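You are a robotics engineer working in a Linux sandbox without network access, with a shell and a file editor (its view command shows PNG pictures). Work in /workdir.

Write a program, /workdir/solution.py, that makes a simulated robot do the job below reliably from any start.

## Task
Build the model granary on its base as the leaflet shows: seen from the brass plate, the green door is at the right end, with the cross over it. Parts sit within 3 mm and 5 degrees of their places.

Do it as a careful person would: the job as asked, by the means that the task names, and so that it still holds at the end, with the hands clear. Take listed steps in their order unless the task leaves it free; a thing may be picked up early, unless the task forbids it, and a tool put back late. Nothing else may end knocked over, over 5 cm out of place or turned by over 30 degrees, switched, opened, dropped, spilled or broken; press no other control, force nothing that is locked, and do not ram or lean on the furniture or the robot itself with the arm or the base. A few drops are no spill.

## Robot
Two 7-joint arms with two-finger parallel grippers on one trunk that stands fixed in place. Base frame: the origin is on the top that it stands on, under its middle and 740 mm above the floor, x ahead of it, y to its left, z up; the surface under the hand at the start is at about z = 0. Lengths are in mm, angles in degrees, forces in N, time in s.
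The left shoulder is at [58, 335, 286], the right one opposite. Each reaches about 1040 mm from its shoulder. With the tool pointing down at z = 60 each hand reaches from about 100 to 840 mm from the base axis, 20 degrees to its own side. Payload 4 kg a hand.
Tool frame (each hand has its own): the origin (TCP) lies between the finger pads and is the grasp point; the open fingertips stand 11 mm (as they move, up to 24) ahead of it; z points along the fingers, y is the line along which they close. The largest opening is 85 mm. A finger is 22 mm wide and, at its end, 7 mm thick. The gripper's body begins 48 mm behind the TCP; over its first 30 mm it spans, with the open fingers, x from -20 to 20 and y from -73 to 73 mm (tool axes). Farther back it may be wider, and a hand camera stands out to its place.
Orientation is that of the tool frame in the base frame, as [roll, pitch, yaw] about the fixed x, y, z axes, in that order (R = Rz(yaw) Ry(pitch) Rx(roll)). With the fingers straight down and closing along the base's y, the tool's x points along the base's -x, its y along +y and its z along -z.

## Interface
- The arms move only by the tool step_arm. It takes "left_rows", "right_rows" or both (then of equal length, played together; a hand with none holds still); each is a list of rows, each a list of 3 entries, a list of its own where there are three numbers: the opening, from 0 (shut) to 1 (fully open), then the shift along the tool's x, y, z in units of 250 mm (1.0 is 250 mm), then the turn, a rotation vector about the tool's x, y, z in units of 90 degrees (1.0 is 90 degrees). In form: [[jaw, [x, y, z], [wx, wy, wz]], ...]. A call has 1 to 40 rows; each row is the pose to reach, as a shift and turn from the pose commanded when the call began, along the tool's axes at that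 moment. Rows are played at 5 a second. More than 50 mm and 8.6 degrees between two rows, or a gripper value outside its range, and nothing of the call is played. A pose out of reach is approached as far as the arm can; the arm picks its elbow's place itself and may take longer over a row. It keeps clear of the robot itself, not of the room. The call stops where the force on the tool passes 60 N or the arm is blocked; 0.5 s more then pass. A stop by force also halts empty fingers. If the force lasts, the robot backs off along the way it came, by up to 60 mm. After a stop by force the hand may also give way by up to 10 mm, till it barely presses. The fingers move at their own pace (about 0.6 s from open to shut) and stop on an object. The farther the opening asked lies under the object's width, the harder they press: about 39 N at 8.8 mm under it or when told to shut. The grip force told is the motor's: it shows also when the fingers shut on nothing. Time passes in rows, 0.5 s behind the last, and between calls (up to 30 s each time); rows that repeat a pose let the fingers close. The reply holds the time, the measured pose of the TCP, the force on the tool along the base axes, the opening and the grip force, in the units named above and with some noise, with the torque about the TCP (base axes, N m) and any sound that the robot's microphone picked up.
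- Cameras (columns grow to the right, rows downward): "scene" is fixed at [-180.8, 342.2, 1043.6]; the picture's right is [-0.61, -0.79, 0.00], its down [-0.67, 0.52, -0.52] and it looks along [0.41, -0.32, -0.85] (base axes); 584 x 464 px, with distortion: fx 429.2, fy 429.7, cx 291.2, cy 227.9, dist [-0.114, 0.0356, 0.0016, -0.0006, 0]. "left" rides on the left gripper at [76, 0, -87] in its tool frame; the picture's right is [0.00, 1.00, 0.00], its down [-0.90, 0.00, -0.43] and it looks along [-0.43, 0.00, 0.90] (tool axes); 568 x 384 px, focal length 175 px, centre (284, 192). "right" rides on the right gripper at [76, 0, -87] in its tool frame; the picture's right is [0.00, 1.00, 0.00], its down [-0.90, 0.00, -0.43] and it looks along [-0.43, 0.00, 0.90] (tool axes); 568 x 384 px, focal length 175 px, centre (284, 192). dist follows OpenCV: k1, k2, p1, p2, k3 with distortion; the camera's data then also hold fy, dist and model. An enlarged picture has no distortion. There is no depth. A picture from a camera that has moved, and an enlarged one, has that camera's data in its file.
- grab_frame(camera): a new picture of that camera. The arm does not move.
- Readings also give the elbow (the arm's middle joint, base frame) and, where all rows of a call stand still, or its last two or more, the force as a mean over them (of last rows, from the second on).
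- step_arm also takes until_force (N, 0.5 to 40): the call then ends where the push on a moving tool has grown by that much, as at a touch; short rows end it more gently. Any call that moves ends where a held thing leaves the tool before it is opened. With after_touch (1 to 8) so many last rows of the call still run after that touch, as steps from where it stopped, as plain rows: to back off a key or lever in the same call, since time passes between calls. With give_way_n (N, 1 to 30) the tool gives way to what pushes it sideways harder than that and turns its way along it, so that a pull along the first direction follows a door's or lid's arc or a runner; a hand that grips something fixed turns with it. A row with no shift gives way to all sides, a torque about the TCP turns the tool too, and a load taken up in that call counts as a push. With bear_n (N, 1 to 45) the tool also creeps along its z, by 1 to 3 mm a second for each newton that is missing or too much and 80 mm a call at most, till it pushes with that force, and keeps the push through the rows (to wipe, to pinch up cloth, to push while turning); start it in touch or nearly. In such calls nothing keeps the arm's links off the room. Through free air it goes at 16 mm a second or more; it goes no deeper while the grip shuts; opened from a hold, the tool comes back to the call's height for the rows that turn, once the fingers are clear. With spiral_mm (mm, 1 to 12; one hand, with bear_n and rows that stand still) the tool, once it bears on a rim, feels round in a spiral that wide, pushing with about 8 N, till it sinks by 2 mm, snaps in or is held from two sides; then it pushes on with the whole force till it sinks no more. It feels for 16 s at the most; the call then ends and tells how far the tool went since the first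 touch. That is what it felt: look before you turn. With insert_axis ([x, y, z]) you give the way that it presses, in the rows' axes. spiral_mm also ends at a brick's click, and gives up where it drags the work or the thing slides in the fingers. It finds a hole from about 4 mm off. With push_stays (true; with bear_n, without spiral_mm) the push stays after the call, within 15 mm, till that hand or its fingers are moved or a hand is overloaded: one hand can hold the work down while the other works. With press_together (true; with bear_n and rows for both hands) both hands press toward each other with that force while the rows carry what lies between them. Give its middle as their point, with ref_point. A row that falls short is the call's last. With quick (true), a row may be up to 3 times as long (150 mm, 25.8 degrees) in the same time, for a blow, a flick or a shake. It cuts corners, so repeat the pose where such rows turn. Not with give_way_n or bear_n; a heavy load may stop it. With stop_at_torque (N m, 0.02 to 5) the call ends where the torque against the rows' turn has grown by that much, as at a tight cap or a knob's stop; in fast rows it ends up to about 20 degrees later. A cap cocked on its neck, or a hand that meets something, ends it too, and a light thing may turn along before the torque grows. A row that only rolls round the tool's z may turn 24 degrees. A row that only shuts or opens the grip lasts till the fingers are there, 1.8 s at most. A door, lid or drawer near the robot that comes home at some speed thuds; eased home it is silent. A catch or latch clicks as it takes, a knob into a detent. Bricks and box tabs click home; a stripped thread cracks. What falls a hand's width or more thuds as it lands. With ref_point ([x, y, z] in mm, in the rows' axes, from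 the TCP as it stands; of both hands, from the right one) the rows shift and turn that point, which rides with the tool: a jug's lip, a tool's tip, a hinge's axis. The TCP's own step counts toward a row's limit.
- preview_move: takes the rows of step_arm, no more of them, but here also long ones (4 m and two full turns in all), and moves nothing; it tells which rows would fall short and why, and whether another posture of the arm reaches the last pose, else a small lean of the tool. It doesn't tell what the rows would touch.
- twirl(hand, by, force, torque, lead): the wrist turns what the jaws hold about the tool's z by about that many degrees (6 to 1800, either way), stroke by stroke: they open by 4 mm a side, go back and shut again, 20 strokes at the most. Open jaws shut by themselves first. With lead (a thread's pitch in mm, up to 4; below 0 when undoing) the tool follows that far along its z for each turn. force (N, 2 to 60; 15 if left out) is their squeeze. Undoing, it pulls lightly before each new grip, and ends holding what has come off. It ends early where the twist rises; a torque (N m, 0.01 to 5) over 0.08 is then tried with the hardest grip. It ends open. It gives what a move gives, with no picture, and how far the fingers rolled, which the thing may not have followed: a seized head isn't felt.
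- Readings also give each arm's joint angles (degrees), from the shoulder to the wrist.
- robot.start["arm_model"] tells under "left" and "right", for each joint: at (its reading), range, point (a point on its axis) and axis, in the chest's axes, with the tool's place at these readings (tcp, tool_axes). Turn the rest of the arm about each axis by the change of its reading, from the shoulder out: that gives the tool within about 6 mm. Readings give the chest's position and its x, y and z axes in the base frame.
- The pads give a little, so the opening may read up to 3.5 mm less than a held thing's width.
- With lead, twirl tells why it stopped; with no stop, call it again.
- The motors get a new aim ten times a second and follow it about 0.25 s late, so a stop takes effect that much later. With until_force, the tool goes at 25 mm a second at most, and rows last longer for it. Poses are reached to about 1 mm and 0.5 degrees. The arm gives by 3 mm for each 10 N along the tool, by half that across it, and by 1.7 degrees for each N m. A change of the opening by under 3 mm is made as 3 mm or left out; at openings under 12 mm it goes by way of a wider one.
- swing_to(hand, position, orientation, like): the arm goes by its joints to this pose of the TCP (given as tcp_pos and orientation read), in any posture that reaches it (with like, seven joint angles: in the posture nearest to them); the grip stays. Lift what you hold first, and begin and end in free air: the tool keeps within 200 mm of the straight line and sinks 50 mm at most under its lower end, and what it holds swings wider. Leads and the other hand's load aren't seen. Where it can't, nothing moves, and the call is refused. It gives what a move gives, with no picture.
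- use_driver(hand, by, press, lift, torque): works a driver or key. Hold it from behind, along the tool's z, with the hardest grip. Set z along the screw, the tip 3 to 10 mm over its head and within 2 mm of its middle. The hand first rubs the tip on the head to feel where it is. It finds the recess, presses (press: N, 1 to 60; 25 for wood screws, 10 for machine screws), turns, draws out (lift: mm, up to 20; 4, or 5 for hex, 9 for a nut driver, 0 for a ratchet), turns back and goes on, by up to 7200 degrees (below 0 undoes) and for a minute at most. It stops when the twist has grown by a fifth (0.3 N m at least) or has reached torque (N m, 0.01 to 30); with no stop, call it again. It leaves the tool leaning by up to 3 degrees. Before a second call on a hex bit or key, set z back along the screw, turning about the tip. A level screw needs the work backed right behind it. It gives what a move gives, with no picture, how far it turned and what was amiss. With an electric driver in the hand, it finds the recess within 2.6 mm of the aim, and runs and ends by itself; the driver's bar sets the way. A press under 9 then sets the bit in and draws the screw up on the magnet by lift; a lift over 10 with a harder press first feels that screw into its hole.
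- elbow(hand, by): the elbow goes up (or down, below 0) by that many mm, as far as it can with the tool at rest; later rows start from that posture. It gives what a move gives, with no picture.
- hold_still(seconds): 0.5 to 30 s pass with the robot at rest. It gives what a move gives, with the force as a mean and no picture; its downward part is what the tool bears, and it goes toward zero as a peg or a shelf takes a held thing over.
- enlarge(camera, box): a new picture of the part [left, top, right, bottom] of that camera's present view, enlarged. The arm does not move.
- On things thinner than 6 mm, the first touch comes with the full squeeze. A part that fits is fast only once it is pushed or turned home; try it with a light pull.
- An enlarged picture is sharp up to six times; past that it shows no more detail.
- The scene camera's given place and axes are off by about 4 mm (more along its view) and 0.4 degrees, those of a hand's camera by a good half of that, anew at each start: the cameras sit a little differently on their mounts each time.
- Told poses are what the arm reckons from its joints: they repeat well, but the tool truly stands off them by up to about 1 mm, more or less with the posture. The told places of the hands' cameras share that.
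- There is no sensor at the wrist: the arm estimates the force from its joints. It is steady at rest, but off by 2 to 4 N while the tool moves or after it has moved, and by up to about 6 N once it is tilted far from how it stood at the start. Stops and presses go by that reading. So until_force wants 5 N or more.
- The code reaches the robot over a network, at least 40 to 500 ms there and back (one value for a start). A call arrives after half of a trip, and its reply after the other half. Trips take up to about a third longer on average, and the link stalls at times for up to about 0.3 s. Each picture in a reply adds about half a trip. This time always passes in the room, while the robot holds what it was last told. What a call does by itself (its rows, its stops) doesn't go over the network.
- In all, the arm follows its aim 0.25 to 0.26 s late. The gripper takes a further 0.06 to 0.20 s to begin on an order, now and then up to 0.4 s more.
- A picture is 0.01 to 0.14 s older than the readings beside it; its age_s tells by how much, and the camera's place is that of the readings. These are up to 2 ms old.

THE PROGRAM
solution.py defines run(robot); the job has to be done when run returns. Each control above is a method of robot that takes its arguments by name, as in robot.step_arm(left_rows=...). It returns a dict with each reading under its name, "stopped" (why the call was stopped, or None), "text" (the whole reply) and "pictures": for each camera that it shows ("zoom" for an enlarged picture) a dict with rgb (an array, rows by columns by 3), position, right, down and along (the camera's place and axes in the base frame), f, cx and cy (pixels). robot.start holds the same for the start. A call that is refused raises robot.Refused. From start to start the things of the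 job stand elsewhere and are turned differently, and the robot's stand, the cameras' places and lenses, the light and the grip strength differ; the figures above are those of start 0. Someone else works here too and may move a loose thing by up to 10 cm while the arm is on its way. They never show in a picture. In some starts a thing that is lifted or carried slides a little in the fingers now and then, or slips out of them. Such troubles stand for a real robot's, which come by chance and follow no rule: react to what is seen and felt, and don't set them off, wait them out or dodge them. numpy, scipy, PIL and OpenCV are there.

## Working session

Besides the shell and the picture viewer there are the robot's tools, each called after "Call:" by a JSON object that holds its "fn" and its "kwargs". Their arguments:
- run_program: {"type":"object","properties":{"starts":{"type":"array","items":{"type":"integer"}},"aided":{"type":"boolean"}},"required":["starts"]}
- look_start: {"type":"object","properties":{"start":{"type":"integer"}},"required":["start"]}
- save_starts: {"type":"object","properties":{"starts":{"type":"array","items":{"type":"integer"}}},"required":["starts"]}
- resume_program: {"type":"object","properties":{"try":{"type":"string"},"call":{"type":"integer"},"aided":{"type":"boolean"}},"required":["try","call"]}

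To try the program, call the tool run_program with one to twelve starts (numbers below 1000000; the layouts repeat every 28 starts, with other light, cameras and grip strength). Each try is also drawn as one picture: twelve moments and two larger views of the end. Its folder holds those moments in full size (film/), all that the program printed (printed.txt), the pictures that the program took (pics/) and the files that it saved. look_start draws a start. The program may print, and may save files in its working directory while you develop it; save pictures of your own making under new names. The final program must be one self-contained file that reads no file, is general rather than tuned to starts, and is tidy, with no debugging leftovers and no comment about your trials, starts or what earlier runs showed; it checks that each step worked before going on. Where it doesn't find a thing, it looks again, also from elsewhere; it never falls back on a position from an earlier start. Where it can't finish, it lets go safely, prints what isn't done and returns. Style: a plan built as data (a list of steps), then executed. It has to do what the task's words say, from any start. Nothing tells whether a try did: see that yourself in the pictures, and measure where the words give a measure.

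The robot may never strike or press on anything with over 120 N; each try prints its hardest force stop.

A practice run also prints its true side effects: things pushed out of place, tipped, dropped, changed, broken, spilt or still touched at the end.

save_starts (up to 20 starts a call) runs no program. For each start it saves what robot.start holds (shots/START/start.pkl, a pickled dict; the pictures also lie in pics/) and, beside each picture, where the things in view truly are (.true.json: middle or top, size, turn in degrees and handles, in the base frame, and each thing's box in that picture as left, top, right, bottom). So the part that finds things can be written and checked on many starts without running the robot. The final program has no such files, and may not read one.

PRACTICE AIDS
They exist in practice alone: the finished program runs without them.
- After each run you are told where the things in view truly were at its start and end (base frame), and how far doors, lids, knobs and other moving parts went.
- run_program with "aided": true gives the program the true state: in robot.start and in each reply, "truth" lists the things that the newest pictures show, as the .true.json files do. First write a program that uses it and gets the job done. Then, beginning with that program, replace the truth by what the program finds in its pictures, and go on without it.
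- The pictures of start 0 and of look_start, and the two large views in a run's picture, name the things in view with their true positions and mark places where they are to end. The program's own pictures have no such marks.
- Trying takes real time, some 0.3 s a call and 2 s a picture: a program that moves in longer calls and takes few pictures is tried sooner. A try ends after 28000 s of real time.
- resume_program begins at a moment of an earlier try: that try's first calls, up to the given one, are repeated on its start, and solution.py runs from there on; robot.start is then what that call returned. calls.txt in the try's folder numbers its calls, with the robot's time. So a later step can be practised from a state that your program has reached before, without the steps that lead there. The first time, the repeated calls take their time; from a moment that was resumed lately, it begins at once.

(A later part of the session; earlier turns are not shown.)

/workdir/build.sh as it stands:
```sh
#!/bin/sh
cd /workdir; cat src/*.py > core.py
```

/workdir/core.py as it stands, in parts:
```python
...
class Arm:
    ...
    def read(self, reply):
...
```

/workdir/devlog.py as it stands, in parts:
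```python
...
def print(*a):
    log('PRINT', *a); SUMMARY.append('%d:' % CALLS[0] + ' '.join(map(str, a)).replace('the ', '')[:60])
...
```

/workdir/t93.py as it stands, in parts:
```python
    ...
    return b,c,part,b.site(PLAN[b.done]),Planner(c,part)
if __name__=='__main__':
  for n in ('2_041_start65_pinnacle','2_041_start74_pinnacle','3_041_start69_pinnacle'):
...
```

Call:
{"fn": "resume_program", "kwargs": {"try": "050_start77", "call": 657, "aided": true}}

```text
start 77: the program ran to its end; ended at 885 s after 59 calls; force stops 0; side effects: none; picture: runs/053_start77/film.png
truly, at the start (base frame, mm): granary base middle [183.0, 64.0, 11.0], turned -79.0 degrees; granary pillar middle [151.0, 289.0, 39.0], turned -69.0 degrees; pillar capstone middle [175.0, 380.0, 6.0], turned -174.0 degrees; granary pillar middle [235.0, 436.0, 39.0], turned 78.0 degrees; pillar capstone middle [138.0, 549.0, 6.0], turned -118.0 degrees; granary pillar middle [381.0, 382.0, 39.0], turned -176.0 degrees; pillar capstone middle [530.0, 495.0, 6.0], turned 167.0 degrees; granary pillar middle [446.0, 86.0, 39.0], turned 129.0 degrees; pillar capstone middle [323.0, 502.0, 6.0], turned -100.0 degrees; granary pillar middle [296.0, 417.0, 39.0], turned -44.0 degrees; pillar capstone middle [392.0, 460.0, 6.0], turned -128.0 degrees; granary pillar middle [473.0, 157.0, 39.0], turned 118.0 degrees; pillar capstone middle [387.0, 204.0, 6.0], turned -86.0 degrees; granary floor middle [176.0, -162.0, 19.0], turned 175.0 degrees; door gable middle [384.0, -229.0, 59.0], turned 89.0 degrees; plain gable middle [384.0, -285.0, 59.0], turned -91.0 degrees
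truly, at the end (base frame, mm): granary base middle [183.0, 64.0, 11.0], turned -79.0 degrees; granary pillar middle [227.0, -7.0, 50.0], turned 101.0 degrees; pillar capstone middle [171.0, -18.0, 73.0], turned 103.0 degrees; granary pillar middle [212.0, 70.0, 50.0], turned -78.0 degrees; pillar capstone middle [227.0, -8.0, 73.0], turned 99.0 degrees; granary pillar middle [196.0, 146.0, 50.0], turned 101.0 degrees; pillar capstone middle [211.0, 70.0, 73.0], turned 166.0 degrees; granary pillar middle [171.0, -18.0, 50.0], turned -169.0 degrees; pillar capstone middle [156.0, 58.0, 73.0], turned 122.0 degrees; granary pillar middle [155.0, 58.0, 50.0], turned 11.0 degrees; pillar capstone middle [197.0, 146.0, 73.0], turned 89.0 degrees; granary floor middle [185.0, 64.0, 97.0], turned -79.0 degrees; door gable middle [384.0, -229.0, 59.0], turned 89.0 degrees; plain gable middle [384.0, -285.0, 59.0], turned -91.0 degrees; roof cross middle [326.0, -139.0, 30.0], turned -16.0 degrees; roof pinnacle middle [274.0, -295.0, 27.0], turned 156.0 degrees
built 13 t 884 657:floor: floor cannot be moved from where it seems to be
```

```bash
cd /workdir && sh build.sh && cp core.py solution.py && cp core.py bak/final_054.py && tar czf bak/054.tgz src && python3 -m pyflakes solution.py 2>&1 | head; python3 -c "import ast;ast.parse(open('solution.py').read())"; wc solution.py
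```

```text
python3.13: No module named pyflakes
  2488  16262 136826 solution.py
```

Call:
{"fn": "run_program", "kwargs": {"starts": [113,114,115,116,117,118,119,120,121,122,123,124]}}

```text
start 113: the program ran to its end; ended at 1223 s after 863 calls; force stops 0; side effects: none; picture: runs/054_start113/film.png
truly, at the start (base frame, mm): granary base middle [215.0, -184.0, 11.0], turned -90.0 degrees; granary pillar middle [246.0, 438.0, 39.0], turned -46.0 degrees; pillar capstone middle [363.0, -87.0, 6.0], turned -143.0 degrees; granary pillar middle [341.0, -164.0, 39.0], turned 14.0 degrees; pillar capstone middle [343.0, 68.0, 6.0], turned -17.0 degrees; granary pillar middle [450.0, 35.0, 39.0], turned 97.0 degrees; pillar capstone middle [83.0, 229.0, 6.0], turned -89.0 degrees; granary pillar middle [7.0, 182.0, 39.0], turned -142.0 degrees; pillar capstone middle [300.0, 199.0, 6.0], turned 113.0 degrees; granary pillar middle [433.0, -64.0, 39.0], turned -142.0 degrees; pillar capstone middle [357.0, 396.0, 6.0], turned 156.0 degrees; granary pillar middle [141.0, 411.0, 39.0], turned 80.0 degrees; pillar capstone middle [258.0, 266.0, 6.0], turned 22.0 degrees; granary floor middle [252.0, -508.0, 19.0], turned -75.0 degrees; door gable middle [467.0, -346.0, 59.0], turned 101.0 degrees; plain gable middle [478.0, -401.0, 59.0], turned -79.0 degrees
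truly, at the end (base frame, mm): granary base middle [215.0, -184.0, 11.0], turned -90.0 degrees; granary pillar middle [244.0, -262.0, 50.0], turned -90.0 degrees; pillar capstone middle [186.0, -107.0, 73.0], turned -68.0 degrees; granary pillar middle [186.0, -106.0, 50.0], turned -90.0 degrees; pillar capstone middle [244.0, -107.0, 73.0], turned 58.0 degrees; granary pillar middle [187.0, -185.0, 50.0], turned 91.0 degrees; pillar capstone middle [186.0, -185.0, 73.0], turned 160.0 degrees; granary pillar middle [244.0, -106.0, 50.0], turned -180.0 degrees; pillar capstone middle [244.0, -262.0, 73.0], turned 142.0 degrees; granary pillar middle [187.0, -263.0, 50.0], turned 90.0 degrees; pillar capstone middle [187.0, -263.0, 73.0], turned 7.0 degrees; granary floor middle [216.0, -184.0, 97.0], turned 90.0 degrees; door gable middle [217.0, -289.0, 133.0], turned -90.0 degrees; plain gable middle [217.0, -81.0, 133.0], turned 90.0 degrees; roof cross middle [217.0, -289.0, 227.0], turned -90.0 degrees; roof pinnacle middle [217.0, -81.0, 224.0], turned 90.0 degrees
The granary is built.

start 114: the program ran to its end; ended at 2645 s after 1569 calls; force stops 0; side effects: none; picture: runs/054_start114/film.png
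truly, at the start (base frame, mm): granary base middle [334.0, 200.0, 11.0], turned -102.0 degrees; granary pillar middle [211.0, 158.0, 39.0], turned -51.0 degrees; pillar capstone middle [360.0, 637.0, 6.0], turned 67.0 degrees; granary pillar middle [216.0, 759.0, 39.0], turned 72.0 degrees; pillar capstone middle [385.0, 741.0, 6.0], turned -137.0 degrees; granary pillar middle [241.0, 282.0, 39.0], turned -55.0 degrees; pillar capstone middle [512.0, 630.0, 6.0], turned -16.0 degrees; granary pillar middle [473.0, 236.0, 39.0], turned -69.0 degrees; pillar capstone middle [430.0, 577.0, 6.0], turned -103.0 degrees; granary pillar middle [542.0, 269.0, 39.0], turned -166.0 degrees; pillar capstone middle [496.0, 766.0, 6.0], turned 91.0 degrees; granary pillar middle [528.0, 192.0, 39.0], turned -140.0 degrees; pillar capstone middle [215.0, 515.0, 6.0], turned 14.0 degrees; granary floor middle [153.0, -139.0, 19.0], turned -127.0 degrees; door gable middle [377.0, -87.0, 59.0], turned 71.0 degrees; plain gable middle [359.0, -140.0, 59.0], turned -109.0 degrees
truly, at the end (base frame, mm): granary base middle [335.0, 200.0, 11.0], turned -102.0 degrees; pillar capstone middle [307.0, 207.0, 73.0], turned -169.0 degrees; granary pillar middle [347.0, 118.0, 50.0], turned -12.0 degrees; pillar capstone middle [290.0, 130.0, 73.0], turned 173.0 degrees; granary pillar middle [324.0, 283.0, 50.0], turned -12.0 degrees; pillar capstone middle [364.0, 194.0, 73.0], turned 0.0 degrees; granary pillar middle [380.0, 270.0, 50.0], turned -102.0 degrees; pillar capstone middle [381.0, 270.0, 73.0], turned -159.0 degrees; granary pillar middle [290.0, 130.0, 50.0], turned 167.0 degrees; pillar capstone middle [347.0, 118.0, 73.0], turned -13.0 degrees; granary pillar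 middle [364.0, 194.0, 50.0], turned -12.0 degrees; pillar capstone middle [324.0, 283.0, 73.0], turned -44.0 degrees; granary floor middle [336.0, 199.0, 97.0], turned 78.0 degrees; door gable middle [314.0, 97.0, 133.0], turned -103.0 degrees; plain gable middle [359.0, 301.0, 133.0], turned 77.0 degrees; roof cross middle [271.0, 29.0, 30.0], turned -90.0 degrees
pillar 5: the pillar slipped out of the fingers
pillar 6: the pillar does not sit in the fingers as it should
pillar 6: the pillar is not where it was
capstone 5: the capstone slipped out of the fingers
pinnacle: the pinnacle slipped out of the fingers
pinnacle: the pinnacle is nowhere to be seen
pinnacle: the pinnacle has not been found
front wall: the pinnacle cannot be moved from where it seems to be
front wall: the pinnacle cannot be moved from where it seems to be
front wall: the pinnacle cannot be moved from where it seems to be
front wall: the pinnacle cannot be moved from where it seems to be
front wall: the pinnacle cannot be moved from where it seems to be
front wall: the pinnacle cannot be moved from where it seems to be
front wall: the pinnacle cannot be moved from where it seems to be
front wall: the pinnacle cannot be moved from where it seems to be
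front wall: the pinnacle cannot be moved from where it seems to be
front wall: the pinnacle cannot be moved from where it seems to be
front wall: the pinnacle cannot be moved from where it seems to be
front wall: the pinnacle cannot be moved from where it seems to be
front wall: the pinnacle cannot be moved from where it seems to be
front wall: the pinnacle cannot be moved from where it seems to be
Stopped: no way is left for front wall.  Not done: front wall, back wall, centring the floor, roof, cross, pinnacle, centring the roof.

start 115: the program ran to its end; ended at 1083 s after 864 calls; force stops 0; side effects: none; picture: runs/054_start115/film.png
truly, at the start (base frame, mm): granary base middle [335.0, 65.0, 11.0], turned -17.0 degrees; granary pillar middle [239.0, 644.0, 39.0], turned -105.0 degrees; pillar capstone middle [212.0, 311.0, 6.0], turned 84.0 degrees; granary pillar middle [210.0, 241.0, 39.0], turned -150.0 degrees; pillar capstone middle [421.0, 696.0, 6.0], turned 161.0 degrees; granary pillar middle [386.0, 288.0, 39.0], turned 166.0 degrees; pillar capstone middle [292.0, 641.0, 6.0], turned -91.0 degrees; granary pillar middle [164.0, 167.0, 39.0], turned 91.0 degrees; pillar capstone middle [421.0, 382.0, 6.0], turned 162.0 degrees; granary pillar middle [332.0, 226.0, 39.0], turned 65.0 degrees; pillar capstone middle [452.0, 499.0, 6.0], turned 134.0 degrees; granary pillar middle [200.0, 573.0, 39.0], turned 119.0 degrees; pillar capstone middle [448.0, 585.0, 6.0], turned -158.0 degrees; granary floor middle [110.0, -136.0, 19.0], turned -111.0 degrees; door gable middle [352.0, -143.0, 59.0], turned 80.0 degrees; plain gable middle [342.0, -198.0, 59.0], turned -100.0 degrees
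truly, at the end (base frame, mm): granary base middle [335.0, 65.0, 11.0], turned -17.0 degrees; granary pillar middle [418.0, 70.0, 50.0], turned 73.0 degrees; pillar capstone middle [252.0, 61.0, 73.0], turned 23.0 degrees; granary pillar middle [327.0, 37.0, 50.0], turned -107.0 degrees; pillar capstone middle [418.0, 69.0, 73.0], turned -112.0 degrees; granary pillar middle [344.0, 93.0, 50.0], turned 163.0 degrees; pillar capstone middle [401.0, 13.0, 73.0], turned -34.0 degrees; granary pillar middle [252.0, 61.0, 50.0], turned 163.0 degrees; pillar capstone middle [270.0, 116.0, 73.0], turned -65.0 degrees; granary pillar middle [269.0, 116.0, 50.0], turned 73.0 degrees; pillar capstone middle [328.0, 37.0, 73.0], turned -124.0 degrees; granary pillar middle [401.0, 14.0, 50.0], turned -108.0 degrees; pillar capstone middle [344.0, 93.0, 73.0], turned -161.0 degrees; granary floor middle [336.0, 64.0, 97.0], turned -17.0 degrees; door gable middle [436.0, 33.0, 133.0], turned -17.0 degrees; plain gable middle [237.0, 95.0, 133.0], turned 162.0 degrees
The granary is built.

start 116: the program ran to its end; ended at 1149 s after 882 calls; force stops 0; side effects: none; picture: runs/054_start116/film.png
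truly, at the start (base frame, mm): granary base middle [354.0, -98.0, 11.0], turned -79.0 degrees; granary pillar middle [278.0, 55.0, 39.0], turned -77.0 degrees; pillar capstone middle [274.0, 484.0, 6.0], turned -136.0 degrees; granary pillar middle [121.0, 112.0, 39.0], turned 163.0 degrees; pillar capstone middle [198.0, -63.0, 6.0], turned -131.0 degrees; granary pillar middle [377.0, 154.0, 39.0], turned -105.0 degrees; pillar capstone middle [39.0, 161.0, 6.0], turned 153.0 degrees; granary pillar middle [507.0, 12.0, 39.0], turned -94.0 degrees; pillar capstone middle [516.0, 449.0, 6.0], turned 138.0 degrees; granary pillar middle [204.0, -175.0, 39.0], turned -110.0 degrees; pillar capstone middle [359.0, 392.0, 6.0], turned 31.0 degrees; granary pillar middle [494.0, -93.0, 39.0], turned -32.0 degrees; pillar capstone middle [269.0, 337.0, 6.0], turned -95.0 degrees; granary floor middle [268.0, -343.0, 19.0], turned 7.0 degrees; door gable middle [499.0, -312.0, 59.0], turned 108.0 degrees; plain gable middle [517.0, -365.0, 59.0], turned -72.0 degrees
truly, at the end (base frame, mm): granary base middle [354.0, -98.0, 11.0], turned -79.0 degrees; granary pillar middle [311.0, -28.0, 50.0], turned 101.0 degrees; pillar capstone middle [399.0, -168.0, 73.0], turned 131.0 degrees; granary pillar middle [398.0, -169.0, 50.0], turned 11.0 degrees; pillar capstone middle [311.0, -28.0, 73.0], turned -60.0 degrees; granary pillar middle [341.0, -180.0, 50.0], turned -169.0 degrees; granary pillar middle [368.0, -16.0, 50.0], turned -169.0 degrees; pillar capstone middle [342.0, -180.0, 73.0], turned 60.0 degrees; granary pillar middle [326.0, -104.0, 50.0], turned -169.0 degrees; pillar capstone middle [384.0, -93.0, 73.0], turned -123.0 degrees; granary pillar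 middle [383.0, -92.0, 50.0], turned -169.0 degrees; pillar capstone middle [367.0, -16.0, 73.0], turned -114.0 degrees; granary floor middle [355.0, -98.0, 97.0], turned 101.0 degrees; door gable middle [376.0, -200.0, 133.0], turned -79.0 degrees; plain gable middle [334.0, 4.0, 133.0], turned 101.0 degrees; roof cross middle [375.0, -200.0, 227.0], turned 102.0 degrees
The granary is built.

start 117: the program ran to its end; ended at 949 s after 829 calls; force stops 0; side effects: none; picture: runs/054_start117/film.png
truly, at the start (base frame, mm): granary base middle [338.0, -263.0, 11.0], turned -162.0 degrees; granary pillar middle [357.0, 9.0, 39.0], turned 42.0 degrees; pillar capstone middle [113.0, -200.0, 6.0], turned -66.0 degrees; granary pillar middle [209.0, -172.0, 39.0], turned -177.0 degrees; pillar capstone middle [90.0, 226.0, 6.0], turned -33.0 degrees; granary pillar middle [310.0, -150.0, 39.0], turned -53.0 degrees; pillar capstone middle [329.0, 174.0, 6.0], turned 31.0 degrees; granary pillar middle [68.0, 57.0, 39.0], turned 46.0 degrees; pillar capstone middle [330.0, 305.0, 6.0], turned -125.0 degrees; granary pillar middle [261.0, 279.0, 39.0], turned -25.0 degrees; pillar capstone middle [135.0, 158.0, 6.0], turned -142.0 degrees; granary pillar middle [378.0, -118.0, 39.0], turned 8.0 degrees; pillar capstone middle [204.0, 192.0, 6.0], turned -97.0 degrees; granary floor middle [211.0, -588.0, 19.0], turned -122.0 degrees; door gable middle [476.0, -455.0, 59.0], turned 103.0 degrees; plain gable middle [489.0, -510.0, 59.0], turned -77.0 degrees
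truly, at the end (base frame, mm): granary base middle [338.0, -263.0, 11.0], turned -162.0 degrees; granary pillar middle [347.0, -291.0, 50.0], turned 18.0 degrees; granary pillar middle [330.0, -236.0, 50.0], turned -162.0 degrees; granary pillar middle [422.0, -268.0, 50.0], turned -73.0 degrees; pillar capstone middle [423.0, -267.0, 73.0], turned 123.0 degrees; granary pillar middle [255.0, -260.0, 50.0], turned 19.0 degrees; pillar capstone middle [273.0, -315.0, 73.0], turned 147.0 degrees; granary pillar middle [273.0, -315.0, 50.0], turned 18.0 degrees; granary pillar middle [404.0, -212.0, 50.0], turned 18.0 degrees; pillar capstone middle [347.0, -290.0, 73.0], turned -123.0 degrees; granary floor middle [339.0, -264.0, 97.0], turned 17.0 degrees; door gable middle [241.0, -295.0, 133.0], turned -163.0 degrees; plain gable middle [439.0, -233.0, 133.0], turned 17.0 degrees; roof cross middle [240.0, -294.0, 227.0], turned -163.0 degrees; roof pinnacle middle [440.0, -233.0, 224.0], turned 17.0 degrees; slatted wall middle [328.0, -228.0, 124.0], turned -163.0 degrees
The granary is built.

start 118: the program ran to its end; ended at 2424 s after 1488 calls; force stops 0; side effects: none; picture: runs/054_start118/film.png
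truly, at the start (base frame, mm): granary base middle [283.0, 110.0, 11.0], turned 111.0 degrees; granary pillar middle [478.0, 170.0, 39.0], turned -163.0 degrees; pillar capstone middle [203.0, 371.0, 6.0], turned 61.0 degrees; granary pillar middle [266.0, 402.0, 39.0], turned 86.0 degrees; pillar capstone middle [384.0, 692.0, 6.0], turned 139.0 degrees; granary pillar middle [526.0, 541.0, 39.0], turned 145.0 degrees; pillar capstone middle [446.0, 341.0, 6.0], turned 117.0 degrees; granary pillar middle [392.0, 502.0, 39.0], turned -155.0 degrees; pillar capstone middle [255.0, 474.0, 6.0], turned 61.0 degrees; granary pillar middle [243.0, 603.0, 39.0], turned 141.0 degrees; pillar capstone middle [473.0, 471.0, 6.0], turned -169.0 degrees; granary pillar middle [439.0, 42.0, 39.0], turned -5.0 degrees; pillar capstone middle [641.0, 542.0, 6.0], turned -144.0 degrees; granary floor middle [195.0, -193.0, 19.0], turned -108.0 degrees; door gable middle [368.0, -179.0, 59.0], turned 76.0 degrees; plain gable middle [354.0, -233.0, 59.0], turned -104.0 degrees
truly, at the end (base frame, mm): granary base middle [283.0, 110.0, 11.0], turned 111.0 degrees; granary pillar middle [403.0, 87.0, 34.0], turned 152.0 degrees; pillar capstone middle [283.0, 27.0, 74.0], turned 22.0 degrees; granary pillar middle [283.0, 27.0, 51.0], turned 21.0 degrees; pillar capstone middle [228.0, 172.0, 74.0], turned -101.0 degrees; granary pillar middle [282.0, 193.0, 51.0], turned -160.0 degrees; pillar capstone middle [393.0, 79.0, 10.0], turned -88.0 degrees; granary pillar middle [338.0, 47.0, 51.0], turned -158.0 degrees; pillar capstone middle [475.0, 152.0, 9.0], turned -175.0 degrees; granary pillar middle [256.0, 100.0, 51.0], turned -160.0 degrees; pillar capstone middle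 [255.0, 99.0, 74.0], turned 73.0 degrees; granary pillar middle [228.0, 172.0, 51.0], turned -159.0 degrees; pillar capstone middle [281.0, 193.0, 74.0], turned -21.0 degrees; granary floor middle [125.0, -124.0, 19.0], turned -150.0 degrees; door gable middle [431.0, 257.0, 14.0], turned 67.0 degrees; plain gable middle [542.0, 74.0, 8.0], turned 130.0 degrees
pillar 1: the pillar slipped out of the fingers
pillar 6: the pillar slipped out of the fingers
pillar 6: the pillar is not where it was
back wall: the wall slipped out of the fingers
back wall: the wall has turned in the fingers
back wall: the wall has turned in the fingers
back wall: the door gable is not where it was
pillar 3: the pillar is not clear for the fingers
pillar 3: the pillar cannot be moved from where it seems to be
pillar 3: the pillar cannot be moved from where it seems to be
pillar 3: the pillar cannot be moved from where it seems to be
pillar 3: the pillar cannot be moved from where it seems to be
pillar 3: the pillar cannot be moved from where it seems to be
pillar 3: the pillar cannot be moved from where it seems to be
pillar 3: the pillar cannot be moved from where it seems to be
pillar 3: the pillar cannot be moved from where it seems to be
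pillar 3: the pillar cannot be moved from where it seems to be
pillar 3: the pillar cannot be moved from where it seems to be
pillar 3: the pillar cannot be moved from where it seems to be
pillar 3: the pillar cannot be moved from where it seems to be
pillar 3: the pillar cannot be moved from where it seems to be
Stopped: no way is left for pillar 3.  Not done: pillar 3, pillar 4, pillar 5, pillar 6, capstone 1, capstone 2, capstone 3, capstone 4, capstone 5, capstone 6, floor, door gable, plain gable, front wall, back wall, centring the floor, roof, cross, pinnacle, centring the roof.

start 119: the program ran to its end; ended at 1336 s after 1033 calls; force stops 0; side effects: none; picture: runs/054_start119/film.png
truly, at the start (base frame, mm): granary base middle [154.0, 173.0, 11.0], turned 169.0 degrees; granary pillar middle [286.0, 315.0, 39.0], turned 4.0 degrees; pillar capstone middle [228.0, 668.0, 6.0], turned 34.0 degrees; granary pillar middle [362.0, 536.0, 39.0], turned 170.0 degrees; pillar capstone middle [503.0, 673.0, 6.0], turned 78.0 degrees; granary pillar middle [346.0, 259.0, 39.0], turned -50.0 degrees; pillar capstone middle [368.0, 423.0, 6.0], turned 105.0 degrees; granary pillar middle [85.0, 511.0, 39.0], turned -160.0 degrees; pillar capstone middle [402.0, 783.0, 6.0], turned 43.0 degrees; granary pillar middle [383.0, 320.0, 39.0], turned -156.0 degrees; pillar capstone middle [145.0, 418.0, 6.0], turned 134.0 degrees; granary pillar middle [373.0, 481.0, 39.0], turned 127.0 degrees; pillar capstone middle [350.0, 691.0, 6.0], turned -78.0 degrees; granary floor middle [276.0, -56.0, 19.0], turned -88.0 degrees; door gable middle [410.0, -75.0, 59.0], turned 78.0 degrees; plain gable middle [399.0, -130.0, 59.0], turned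 -102.0 degrees
truly, at the end (base frame, mm): granary base middle [154.0, 173.0, 11.0], turned 169.0 degrees; granary pillar middle [225.0, 128.0, 50.0], turned -11.0 degrees; pillar capstone middle [159.0, 201.0, 73.0], turned -81.0 degrees; granary pillar middle [72.0, 160.0, 50.0], turned 169.0 degrees; pillar capstone middle [83.0, 217.0, 73.0], turned -83.0 degrees; granary pillar middle [236.0, 186.0, 50.0], turned -11.0 degrees; pillar capstone middle [224.0, 129.0, 73.0], turned -11.0 degrees; granary pillar middle [147.0, 144.0, 50.0], turned -11.0 degrees; pillar capstone middle [72.0, 161.0, 73.0], turned -101.0 degrees; granary pillar middle [159.0, 201.0, 50.0], turned 169.0 degrees; pillar capstone middle [235.0, 187.0, 73.0], turned 47.0 degrees; granary pillar middle [83.0, 216.0, 50.0], turned 79.0 degrees; pillar capstone middle [147.0, 145.0, 73.0], turned 180.0 degrees; granary floor middle [154.0, 173.0, 97.0], turned -12.0 degrees; door gable middle [52.0, 193.0, 133.0], turned 168.0 degrees; plain gable middle [255.0, 151.0, 133.0], turned -11.0 degrees
pillar 2: the pillar slipped out of the fingers
capstone 2: the capstone is not where it was
capstone 4: the capstone slipped out of the fingers
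The granary is built.

start 120: the program ran to its end; ended at 1437 s after 897 calls; force stops 0; side effects: none; picture: runs/054_start120/film.png
truly, at the start (base frame, mm): granary base middle [316.0, 85.0, 11.0], turned 4.0 degrees; granary pillar middle [587.0, 562.0, 39.0], turned 152.0 degrees; pillar capstone middle [406.0, 231.0, 6.0], turned 81.0 degrees; granary pillar middle [387.0, 318.0, 39.0], turned 25.0 degrees; pillar capstone middle [173.0, 615.0, 6.0], turned 116.0 degrees; granary pillar middle [128.0, 164.0, 39.0], turned -37.0 degrees; pillar capstone middle [421.0, 621.0, 6.0], turned -17.0 degrees; granary pillar middle [662.0, 463.0, 39.0], turned 12.0 degrees; pillar capstone middle [273.0, 533.0, 6.0], turned -19.0 degrees; granary pillar middle [395.0, 429.0, 39.0], turned -22.0 degrees; pillar capstone middle [446.0, 376.0, 6.0], turned -22.0 degrees; granary pillar middle [189.0, 307.0, 39.0], turned -24.0 degrees; pillar capstone middle [503.0, 542.0, 6.0], turned 9.0 degrees; granary floor middle [173.0, -135.0, 19.0], turned -18.0 degrees; door gable middle [373.0, -168.0, 59.0], turned 76.0 degrees; plain gable middle [360.0, -223.0, 59.0], turned -104.0 degrees
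truly, at the end (base frame, mm): granary base middle [316.0, 85.0, 11.0], turned 4.0 degrees; granary pillar middle [392.0, 120.0, 50.0], turned -86.0 degrees; pillar capstone middle [241.0, 51.0, 73.0], turned 71.0 degrees; granary pillar middle [319.0, 56.0, 50.0], turned -176.0 degrees; pillar capstone middle [393.0, 120.0, 73.0], turned -14.0 degrees; granary pillar middle [241.0, 51.0, 50.0], turned -86.0 degrees; pillar capstone middle [397.0, 62.0, 73.0], turned -14.0 degrees; granary pillar middle [396.0, 62.0, 50.0], turned 3.0 degrees; pillar capstone middle [319.0, 56.0, 73.0], turned 76.0 degrees; granary pillar middle [315.0, 115.0, 50.0], turned -176.0 degrees; pillar capstone middle [237.0, 109.0, 73.0], turned -166.0 degrees; pillar capstone middle [315.0, 114.0, 73.0], turned -1.0 degrees; granary floor middle [316.0, 85.0, 97.0], turned 4.0 degrees; door gable middle [421.0, 91.0, 133.0], turned 4.0 degrees; roof cross middle [421.0, 91.0, 227.0], turned -176.0 degrees; roof pinnacle middle [213.0, 77.0, 224.0], turned 5.0 degrees
The granary is built.

start 121: the program ran to its end; ended at 965 s after 823 calls; force stops 0; side effects: none; picture: runs/054_start121/film.png
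truly, at the start (base frame, mm): granary base middle [392.0, -279.0, 11.0], turned -89.0 degrees; granary pillar middle [259.0, -260.0, 39.0], turned -91.0 degrees; pillar capstone middle [401.0, 159.0, 6.0], turned 17.0 degrees; granary pillar middle [379.0, 44.0, 39.0], turned -44.0 degrees; pillar capstone middle [137.0, 72.0, 6.0], turned 129.0 degrees; granary pillar middle [184.0, -261.0, 39.0], turned 140.0 degrees; pillar capstone middle [327.0, 261.0, 6.0], turned -139.0 degrees; granary pillar middle [401.0, -58.0, 39.0], turned 167.0 degrees; pillar capstone middle [290.0, 142.0, 6.0], turned 74.0 degrees; granary pillar middle [398.0, -108.0, 39.0], turned -41.0 degrees; pillar capstone middle [113.0, 166.0, 6.0], turned -131.0 degrees; granary pillar middle [373.0, -11.0, 39.0], turned -62.0 degrees; pillar capstone middle [514.0, 178.0, 6.0], turned 77.0 degrees; granary floor middle [117.0, -509.0, 19.0], turned -144.0 degrees; door gable middle [395.0, -559.0, 59.0], turned 110.0 degrees; plain gable middle [414.0, -612.0, 59.0], turned -70.0 degrees
truly, at the end (base frame, mm): granary base middle [392.0, -279.0, 11.0], turned -89.0 degrees; granary pillar middle [363.0, -280.0, 50.0], turned -88.0 degrees; pillar capstone middle [420.0, -201.0, 73.0], turned 94.0 degrees; granary pillar middle [423.0, -356.0, 50.0], turned -179.0 degrees; pillar capstone middle [363.0, -279.0, 73.0], turned -20.0 degrees; pillar capstone middle [423.0, -356.0, 73.0], turned 37.0 degrees; granary pillar middle [420.0, -201.0, 50.0], turned 91.0 degrees; pillar capstone middle [362.0, -202.0, 73.0], turned 89.0 degrees; granary pillar middle [362.0, -202.0, 50.0], turned -179.0 degrees; granary pillar middle [365.0, -358.0, 50.0], turned -179.0 degrees; pillar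 capstone middle [422.0, -277.0, 73.0], turned 110.0 degrees; granary floor middle [393.0, -279.0, 97.0], turned -89.0 degrees; door gable middle [395.0, -383.0, 133.0], turned -89.0 degrees; plain gable middle [391.0, -175.0, 133.0], turned 91.0 degrees; roof cross middle [395.0, -383.0, 227.0], turned -89.0 degrees; roof pinnacle middle [391.0, -175.0, 224.0], turned -89.0 degrees
The granary is built.

start 122: the program ran to its end; ended at 1070 s after 873 calls; force stops 0; side effects: none; picture: runs/054_start122/film.png
truly, at the start (base frame, mm): granary base middle [366.0, -205.0, 11.0], turned -80.0 degrees; granary pillar middle [448.0, 71.0, 39.0], turned -83.0 degrees; pillar capstone middle [164.0, 229.0, 6.0], turned -114.0 degrees; granary pillar middle [342.0, -65.0, 29.0], turned 100.0 degrees; pillar capstone middle [153.0, -12.0, 6.0], turned 105.0 degrees; granary pillar middle [376.0, 75.0, 39.0], turned -152.0 degrees; pillar capstone middle [187.0, -120.0, 6.0], turned -150.0 degrees; granary pillar middle [525.0, -166.0, 39.0], turned -52.0 degrees; pillar capstone middle [382.0, 203.0, 6.0], turned -179.0 degrees; granary pillar middle [229.0, -262.0, 39.0], turned 116.0 degrees; pillar capstone middle [275.0, 264.0, 6.0], turned -149.0 degrees; granary pillar middle [247.0, 141.0, 39.0], turned -137.0 degrees; pillar capstone middle [501.0, -6.0, 6.0], turned 169.0 degrees; granary floor middle [380.0, -511.0, 19.0], turned -80.0 degrees; door gable middle [520.0, -464.0, 59.0], turned 97.0 degrees; plain gable middle [527.0, -520.0, 59.0], turned -83.0 degrees
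truly, at the end (base frame, mm): granary base middle [366.0, -205.0, 11.0], turned -80.0 degrees; granary pillar middle [352.0, -287.0, 50.0], turned 101.0 degrees; granary pillar middle [324.0, -134.0, 50.0], turned 10.0 degrees; granary pillar middle [395.0, -200.0, 50.0], turned 100.0 degrees; pillar capstone middle [325.0, -134.0, 73.0], turned -49.0 degrees; granary pillar middle [381.0, -123.0, 50.0], turned -170.0 degrees; pillar capstone middle [395.0, -201.0, 73.0], turned -62.0 degrees; granary pillar middle [337.0, -210.0, 50.0], turned 100.0 degrees; pillar capstone middle [410.0, -277.0, 73.0], turned 131.0 degrees; granary pillar middle [409.0, -277.0, 50.0], turned 100.0 degrees; pillar capstone middle [381.0, -124.0, 73.0], turned -121.0 degrees; granary floor middle [366.0, -205.0, 97.0], turned -79.0 degrees; door gable middle [385.0, -307.0, 133.0], turned -79.0 degrees; plain gable middle [347.0, -102.0, 133.0], turned 101.0 degrees; roof cross middle [385.0, -307.0, 227.0], turned -79.0 degrees; roof pinnacle middle [347.0, -103.0, 224.0], turned -79.0 degrees
The granary is built.

start 123: the program ran to its end; ended at 1131 s after 883 calls; force stops 0; side effects: none; picture: runs/054_start123/film.png
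truly, at the start (base frame, mm): granary base middle [279.0, -260.0, 11.0], turned -80.0 degrees; granary pillar middle [305.0, 170.0, 39.0], turned 62.0 degrees; pillar capstone middle [20.0, -207.0, 6.0], turned -5.0 degrees; granary pillar middle [310.0, 45.0, 39.0], turned -25.0 degrees; pillar capstone middle [11.0, 142.0, 6.0], turned 23.0 degrees; granary pillar middle [305.0, -75.0, 39.0], turned -92.0 degrees; pillar capstone middle [239.0, 165.0, 6.0], turned 109.0 degrees; granary pillar middle [141.0, 110.0, 39.0], turned 174.0 degrees; pillar capstone middle [444.0, 217.0, 6.0], turned 69.0 degrees; granary pillar middle [115.0, -202.0, 39.0], turned 148.0 degrees; pillar capstone middle [-26.0, -82.0, 6.0], turned -87.0 degrees; granary pillar middle [324.0, 274.0, 39.0], turned -41.0 degrees; pillar capstone middle [213.0, 285.0, 6.0], turned 61.0 degrees; granary floor middle [250.0, -543.0, 19.0], turned -81.0 degrees; door gable middle [384.0, -506.0, 59.0], turned 82.0 degrees; plain gable middle [376.0, -561.0, 59.0], turned -98.0 degrees
truly, at the end (base frame, mm): granary base middle [279.0, -260.0, 11.0], turned -80.0 degrees; granary pillar middle [265.0, -341.0, 50.0], turned 100.0 degrees; granary pillar middle [250.0, -265.0, 50.0], turned -79.0 degrees; granary pillar middle [293.0, -178.0, 50.0], turned -169.0 degrees; pillar capstone middle [250.0, -266.0, 73.0], turned 62.0 degrees; pillar capstone middle [309.0, -254.0, 73.0], turned 33.0 degrees; granary pillar middle [236.0, -188.0, 50.0], turned 100.0 degrees; granary pillar middle [322.0, -331.0, 50.0], turned 10.0 degrees; pillar capstone middle [322.0, -331.0, 73.0], turned 41.0 degrees; granary floor middle [279.0, -260.0, 97.0], turned 101.0 degrees; door gable middle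 [299.0, -362.0, 133.0], turned -79.0 degrees; plain gable middle [260.0, -158.0, 133.0], turned 101.0 degrees; roof cross middle [299.0, -363.0, 227.0], turned 101.0 degrees; roof pinnacle middle [259.0, -159.0, 224.0], turned -79.0 degrees; slatted wall middle [316.0, -252.0, 124.0], turned -79.0 degrees; granary roof middle [279.0, -260.0, 178.0], turned -79.0 degrees
The granary is built.

start 124: the program ran to its end; ended at 997 s after 859 calls; force stops 0; side effects: none; picture: runs/054_start124/film.png
truly, at the start (base frame, mm): granary base middle [323.0, 216.0, 11.0], turned -95.0 degrees; granary pillar middle [215.0, 682.0, 39.0], turned 17.0 degrees; pillar capstone middle [449.0, 643.0, 6.0], turned 12.0 degrees; granary pillar middle [160.0, 220.0, 39.0], turned -46.0 degrees; pillar capstone middle [177.0, 618.0, 6.0], turned 30.0 degrees; granary pillar middle [192.0, 520.0, 39.0], turned -130.0 degrees; pillar capstone middle [355.0, 607.0, 6.0], turned 18.0 degrees; granary pillar middle [452.0, 538.0, 39.0], turned 5.0 degrees; pillar capstone middle [359.0, 692.0, 6.0], turned -86.0 degrees; granary pillar middle [235.0, 356.0, 39.0], turned 167.0 degrees; pillar capstone middle [452.0, 329.0, 6.0], turned 52.0 degrees; granary pillar middle [292.0, 579.0, 39.0], turned -30.0 degrees; pillar capstone middle [484.0, 765.0, 6.0], turned -7.0 degrees; granary floor middle [201.0, 19.0, 19.0], turned 177.0 degrees; door gable middle [376.0, -90.0, 59.0], turned 79.0 degrees; plain gable middle [365.0, -145.0, 59.0], turned -101.0 degrees
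truly, at the end (base frame, mm): granary base middle [323.0, 216.0, 11.0], turned -95.0 degrees; granary pillar middle [346.0, 136.0, 50.0], turned 175.0 degrees; pillar capstone middle [353.0, 214.0, 73.0], turned 114.0 degrees; granary pillar middle [359.0, 291.0, 50.0], turned -5.0 degrees; pillar capstone middle [360.0, 291.0, 73.0], turned 117.0 degrees; granary pillar middle [352.0, 213.0, 50.0], turned -3.0 degrees; pillar capstone middle [288.0, 140.0, 73.0], turned 1.0 degrees; granary pillar middle [301.0, 296.0, 50.0], turned 176.0 degrees; pillar capstone middle [301.0, 296.0, 73.0], turned 152.0 degrees; granary pillar middle [289.0, 140.0, 50.0], turned 176.0 degrees; pillar capstone middle [347.0, 136.0, 73.0], turned 5.0 degrees; granary floor middle [324.0, 216.0, 97.0], turned -95.0 degrees; door gable middle [316.0, 112.0, 133.0], turned -95.0 degrees; plain gable middle [332.0, 319.0, 133.0], turned 86.0 degrees; roof cross middle [316.0, 111.0, 227.0], turned 85.0 degrees; roof pinnacle middle [333.0, 319.0, 224.0], turned -95.0 degrees
capstone 5: the capstone slipped out of the fingers
The granary is built.
```

```bash
cd /workdir; ls runs/054_start114; ls runs/054_start114/pics | wc -l; ls runs/054_start114/pics | head -8; head -c 1500 runs/054_start114/calls.txt; echo; head -c 2500 runs/054_start114/replies.txt; cat devlog.py
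```

```text
calls.txt
film
film.png
pics
printed.txt
solution.py
862
000_left.json
000_left.png
000_right.json
000_right.png
000_scene.json
000_scene.png
014_zoom.json
014_zoom.png
1 4.3 s step_arm
2 5.7 s step_arm
3 7.0 s swing_to
4 11.2 s step_arm
5 12.3 s step_arm
6 14.3 s swing_to
7 15.0 s preview_move
8 17.9 s step_arm
9 18.2 s preview_move
10 19.6 s step_arm
11 19.9 s enlarge
12 20.2 s enlarge
13 20.7 s preview_move
14 22.7 s step_arm
15 23.0 s enlarge
16 23.4 s enlarge
17 23.8 s preview_move
18 26.2 s step_arm
19 26.4 s enlarge
20 26.8 s enlarge
21 27.2 s preview_move
22 30.5 s step_arm
23 32.6 s step_arm
24 32.9 s enlarge
25 33.3 s enlarge
26 33.7 s preview_move
27 36.9 s step_arm
28 40.1 s step_arm
29 41.2 s step_arm
30 41.5 s enlarge
31 41.8 s enlarge
32 42.3 s preview_move
33 45.6 s step_arm
34 47.2 s step_arm
35 47.5 s enlarge
36 47.8 s enlarge
37 48.3 s preview_move
38 51.6 s step_arm
39 54.9 s step_arm
40 56.9 s step_arm
41 57.2 s preview_move
42 59.2 s step_arm
43 59.5 s enlarge
44 59.8 s enlarge
45 60.3 s preview_move
46 62.9 s step_arm
47 63.1 s enlarge
48 63.5 s enlarge
49 64.0 s preview_move
50 66.2 s step_arm
51 66.4 s enlarge
52 66.8 s enlarge
53 67.2 s preview_move
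54 69.5 s step_arm
55 69.7 s enlarge
56 70.1 s enlarge
57 70.6 s preview_move
58 72.4 s step_arm
59 72.6 s enlarge
60 73.0 s enlarge
61 73.5 s preview_move
62 76.7 s step_arm
63 76.9 s enlarge
64 77.3 s enlarge
65 77.8 s preview_move
66 81.0 s step_arm
67 82.7 s step_arm
68 83.0 s enlarge
69 83.4 s enlarge
70 83.8 s preview_move
71 86.4 s step_arm
72 86.7 s enlarge
73 87.0 s enlarge
74 87.5 s preview_move
75 91.6 s step_arm
76 94.1 s step_arm
77 94.4 s enlarge
78 94.7 s 


# ---- dev only
import pickle, time, sys, os, traceback, base64, zlib
np.set_printoptions(precision=2, suppress=True, linewidth=200)
KINDS = {k.name: k for k in list(globals().values()) if isinstance(k, Kind)}
SHAPES = {id(k.shape): k.name for k in KINDS.values()}
ARMS, CALLS, NOW, SAVE, TRUTH = [], [0], [0.0], [True], []
_print, SUMMARY = print, []
def log(*a):
    with open('log.txt', 'a') as f: _print('[%d %.0fs]' % (CALLS[0], NOW[0]), *a, file=f)
def print(*a):
    log('PRINT', *a); SUMMARY.append('%d:' % CALLS[0] + ' '.join(map(str, a)).replace('the ', '')[:60])
class Spy:
    def __init__(s, r):
        s.r, s.start, s.Refused = r, r.start, r.Refused
    def __getattr__(s, n):
        def call(**k):
            CALLS[0] += 1
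            rep = getattr(s.r, n)(**k)
            NOW[0] = rep.get('time', NOW[0])
            if rep.get('stopped') or 'sound' in rep.get('text', ''):
                log('  ', n, 'STOP', (rep.get('stopped') or '')[:110], [l for l in rep['text'].split('\n') if 'sound' in l])
            if k.get('bear_n'): log('   BEAR', {a: b for a, b in rep.items() if not a.startswith(('left_', 'right_', 'chest')) and a not in ('text', 'pictures', 'truth', 'time')})
            if n == 'preview_move' and any('short' in a for a in rep): log('   preview', rep['text'][:260].replace('\n', ' | '))
            with open('replies.txt', 'a') as f: _print('#%d' % CALLS[0], n, {a: (len(b) if a.endswith('rows') else b) for a, b in k.items()}, rep.get('text'), file=f)
            s.last = rep
            for t in rep.get('truth') or ():
                if 'centre' in t: TRUTH.append((CALLS[0], t))
            return rep
        return call
def viewdict(v):
    return dict(jpg=cv2.imencode('.png', v.rgb)[1], pose=v.told, focus=v.focus, centre=v.centre, mount=inverse(v.told) @ v.pose, tint=v.tint, **getattr(v, 'extra', {}))
_enlarge = Arm.enlarge
def enlarge(self, box_):
    before = self.pose
    v = _enlarge(self, box_)
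    v.extra = dict(hand=self.name, tool=self.pose, width=self.width, arms=[(a.pose, a.elbow, a.width) for a in ARMS], n=CALLS[0],
                   load=self.load and (self.load.kind.name, self.held), before=before)
    if SAVE[0]:
        os.makedirs('views', exist_ok=True); pickle.dump(viewdict(v), open('views/%04d.pkl' % CALLS[0], 'wb'))
    return v
Arm.enlarge = enlarge
_init = Arm.__init__
def init(self, *a):
    _init(self, *a); ARMS.append(self)
Arm.__init__ = init
FITS = []
_fit = fit
def fit(body, views, others, wide, fine):
    f = _fit(body, views, others, wide, fine)
    if len(views) <= 3 and sys._getframe(1).f_code.co_name not in ('recognise', 'review', 'hunt'):
        FITS.append(dict(kind=SHAPES.get(id(body.shape)), prior=body.pose, pose=f.pose, views=[v.extra['n'] for v in views], wide=wide, fine=fine, support=f.support,
                         others=[(SHAPES[id(b.shape)], b.pose) for b in others if id(b.shape) in SHAPES], who=sys._getframe(1).f_code.co_name, screens=[len(v.screens) for v in views]))
        log('   fit#%d' % (len(FITS) - 1), FITS[-1]['who'], FITS[-1]['kind'], 'moved', offset(body.pose, f.pose), 'su %.2f n %d' % (f.support, f.count))
        pickle.dump(FITS, open('fits.pkl', 'wb'))
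    return f
def wrap_method(cls, name, before=None, after=None):
    old = getattr(cls, name)
    def new(self, *a, **k):
        if before: before(self, *a, **k)
        r = old(self, *a, **k)
        if after: after(self, r, *a, **k)
        return r
    setattr(cls, name, new)
def tilt_of(p): return np.degrees(np.arccos(np.clip(-p[2, 2], -1, 1)))
wrap_method(Hands, 'reach_for', lambda s, part, h: log(' pick', part.kind.name, part.pose[:3, 3], h.arm.name, 'cost %.1f tilt %.0f width %.1f rise %.0f' % (h.cost, tilt_of(h.tool), h.grasp.width, h.site.rise), 'exit', h.exit))
wrap_method(Hands, 'set_down', lambda s, part, h: log(' set_down', part.kind.name, h.site.pose[:3, 3], 'up', h.site.pose[:3, 2], 'cost %.1f tilt %.0f' % (h.cost, tilt_of(h.tool))))
wrap_method(Hands, 'hand_over', lambda s, part, g, t: log(' hand_over', part.kind.name, g.arm.name, g.tool[:3, 3], g.tool[:3, 2], t.tool[:3, 2]))
wrap_method(Hands, 'slide', lambda s, rack, leg: log(' slide', rack.kind.name, offset(rack.pose, leg.put.site.pose)), lambda s, r, rack, leg: log(' slid, left', offset(rack.pose, leg.put.site.pose)))
wrap_method(Builder, 'clear_way', None, lambda s, r, part: log(' clear_way', part.kind.name, [t.kind.name for t in s.cell.things if t.unwanted]))
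wrap_method(Hands, 'descend', None, lambda s, r, arm, tool, step, *a: log('   descend short %.1f' % r, 'err', offset(tool, arm.pose), 'F', arm.force))
wrap_method(Arm, 'set_jaw', None, lambda s, r, w: log('   jaw %.1f -> %.1f %.0fN' % (w, s.width, s.squeeze), 'F', s.force) if s.squeeze > 5 else None)
wrap_method(Builder, 'seat', None, lambda s, r, part, hold, step: log(' placed', step.name, 'off', offset(s.site(step).pose, part.pose), 'in base', (inverse(s.built['base'].pose) @ part.pose)[:3, 3]))
wrap_method(Arm, 'home_in', None, lambda s, r, goal, *a: log('   home_in err', offset(goal, s.pose)))
wrap_method(Arm, 'watch_load', lambda s, stopped: log('   SLIP', s.load.kind.name, 'at', (s.pose @ s.held)[:3, 3], 'width %.1f' % s.width) if s.load and (s.width < s.grasp.width - 4 or 'left the tool' in (stopped or '')) else None)
wrap_method(Cell, 'search', lambda s, t: log(' search', t.kind.name, t.pose[:3, 3]), lambda s, r, t: log(' found', t.kind.name, t.pose[:3, 3], 'up', t.pose[:3, 2], 'lost', [t.kind.name for t in s.things if t.lost]))
for m in ('put', 'make_room'): wrap_method(Builder, m, lambda s, step: (keep(s, step.name), log('STEP', step.name)))
wrap_method(Builder, 'recover', lambda s, thing: keep(s, 'recover'))
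def snapshot(b):
    T = b.cell.things
    ix = lambda t: None if t is None else T.index(t)
    return dict(calls=CALLS[0], done=b.done, things=[(t.kind.name, t.pose, t.place, ix(t.carrier)) for t in T], lost=[t.lost for t in T], more=[{k: v for k, v in t.__dict__.items() if k not in ('kind', 'shape', 'carrier')} for t in T], built={n: ix(t) for n, t in b.built.items()},
                cell={k: getattr(b.cell, k) for k in ('corners', 'bounds')}, rests=[b.cell.rests[a] for a in b.cell.arms],
                arms=[dict({k: v for k, v in a.__dict__.items() if k not in ('robot', 'column', 'load', 'grasp')}, load=ix(a.load), grasp=a.grasp and tuple(a.grasp)) for a in b.cell.arms])
def restore(robot, start, S):
    robot.start = start
    b = Builder(robot); c = b.cell
    c.things = [Thing(KINDS[n], p) for n, p, _, _ in S['things']]
    for t, (_, _, place, k) in zip(c.things, S['things']): t.place, t.carrier = place, None if k is None else c.things[k]
    [setattr(t, 'lost', l) or setattr(t, 'sunk', 12.0 * bool(t.carrier)) for t, l in zip(c.things, S['lost'])]; [t.__dict__.update(d) for t, d in zip(c.things, S.get('more', ()))]; b.built = {n: c.things[k] for n, k in S['built'].items()}
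    c.__dict__.update(S['cell']); c.rests = dict(zip(c.arms, S['rests']))
    for a, d in zip(c.arms, S['arms']):
        a.__dict__.update(d); a.load = None if d['load'] is None else c.things[d['load']]; a.grasp = d['grasp'] and Grasp(*d['grasp'])
    CALLS[0] = S['calls']; b.done = S.get('done', next((k for k, st in enumerate(PLAN) if isinstance(st, Put) and st.name not in b.built), len(PLAN)))
    return b
def keep(b, name):
    if name == 'end': pickle.dump(TRUTH, open('truth.pkl', 'wb'))
    os.makedirs('states', exist_ok=True); pickle.dump(snapshot(b), open('states/%04d_%s.pkl' % (CALLS[0], name.replace(' ', '_')), 'wb'))
wrap_method(Builder, 'centre', lambda s, step: (keep(s, step.name), log('STEP', step.name)), lambda s, r, step: log(' centred', [offset(s.built['base'].pose @ s.built[n].place, s.built[n].pose) for n in step.group[:1]]))
wrap_method(Arm, 'untwist', lambda s: log('   untwist', s.name, s.joints.round()), lambda s, r: log('        ->', s.joints.round()))head: cannot open 'runs/054_start114/replies.txt' for reading: No such file or directory
```

View /workdir/runs/054_start114/film.png

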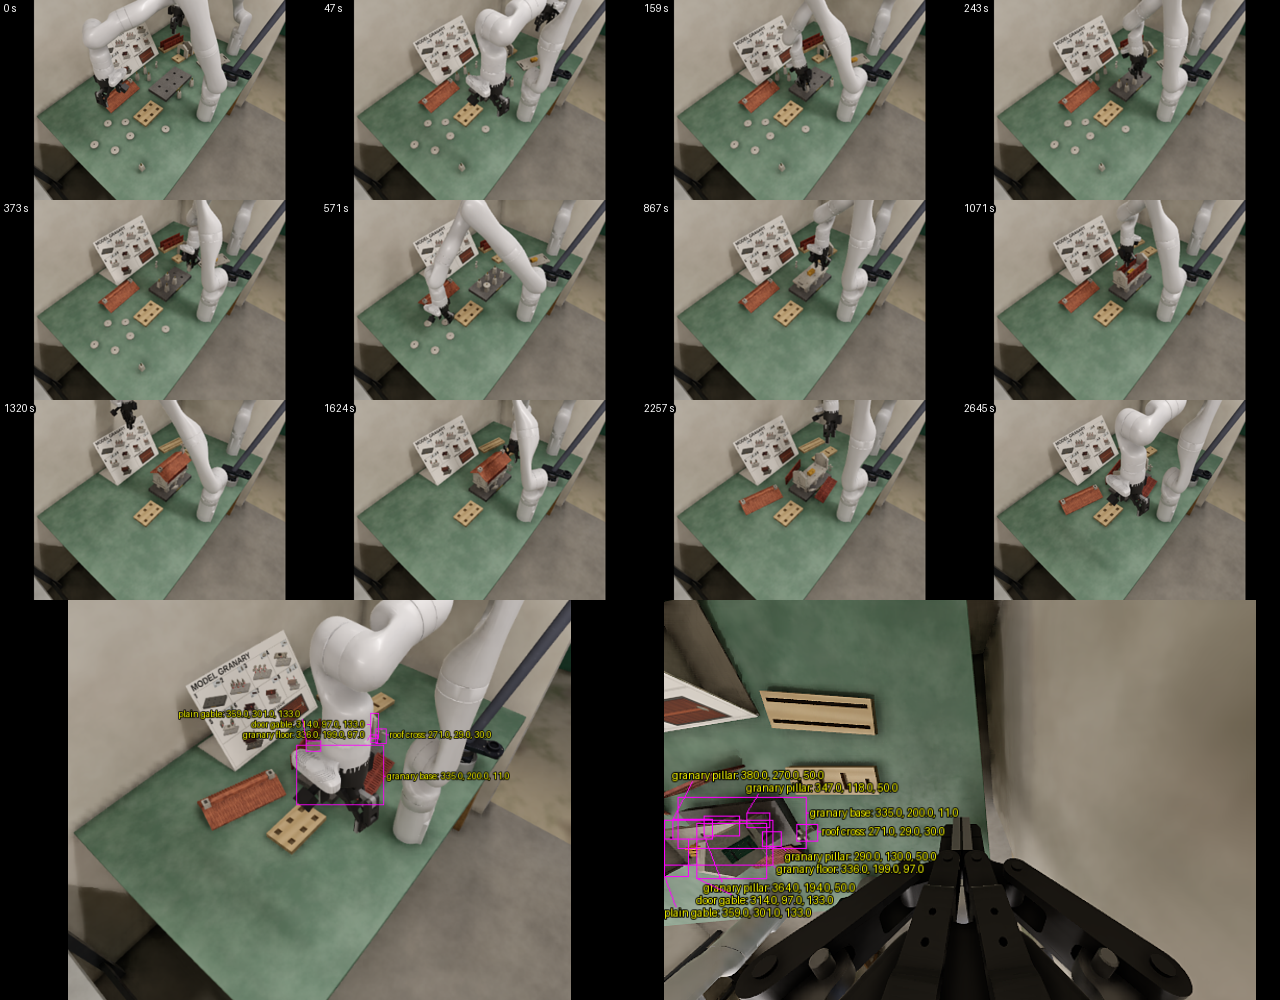

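```bash
cd /workdir && cat > pp.py <<'EOF'
"pp.py RUN from to [every] [cols] : contact sheet of a plain run's pictures by call number"
import sys,glob,cv2,json,numpy as np
def pics(run):
    C=[l.split() for l in open(f'runs/{run}/calls.txt')]; E=[(int(c[0]),float(c[1])) for c in C if c[3]=='enlarge']
    F=sorted(glob.glob(f'runs/{run}/pics/*_zoom.png'),key=lambda f:int(f.split('/')[-1].split('_')[0]))
    return [(n,t,f) for (n,t),f in zip(E,F)],len(E)
if __name__=='__main__':
    P,ne=pics(sys.argv[1]); print(len(P),ne)
    if ',' in sys.argv[2]: S=[p for p in P if str(p[0]) in sys.argv[2].split(',')]; cols=int(sys.argv[3])
    else:
        a,b=map(int,sys.argv[2:4]); ev=int(sys.argv[4]) if len(sys.argv)>4 else 1; cols=int(sys.argv[5]) if len(sys.argv)>5 else 6
        S=[p for p in P if a<=p[0]<=b][::ev]
    w=1560//cols; ims=[]
    for n,t,f in S:
        im=cv2.imread(f); im=cv2.resize(im,(w,w*384//568),interpolation=cv2.INTER_AREA); cv2.putText(im,'%d %.0fs'%(n,t),(2,12),0,.45,(0,255,255),1); ims.append(im)
    ims+=[ims[0]*0]*(-len(ims)%cols); cv2.imwrite('v/a.png',np.vstack([np.hstack(ims[k:k+cols]) for k in range(0,len(ims),cols)]))
EOF
awk '$2>1200 && $2<1210' runs/054_start114/calls.txt | head -2; python3 pp.py 054_start114 950 1090 1 7
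```

```text
944 1200.5 s step_arm
945 1203.2 s step_arm
428 428
```

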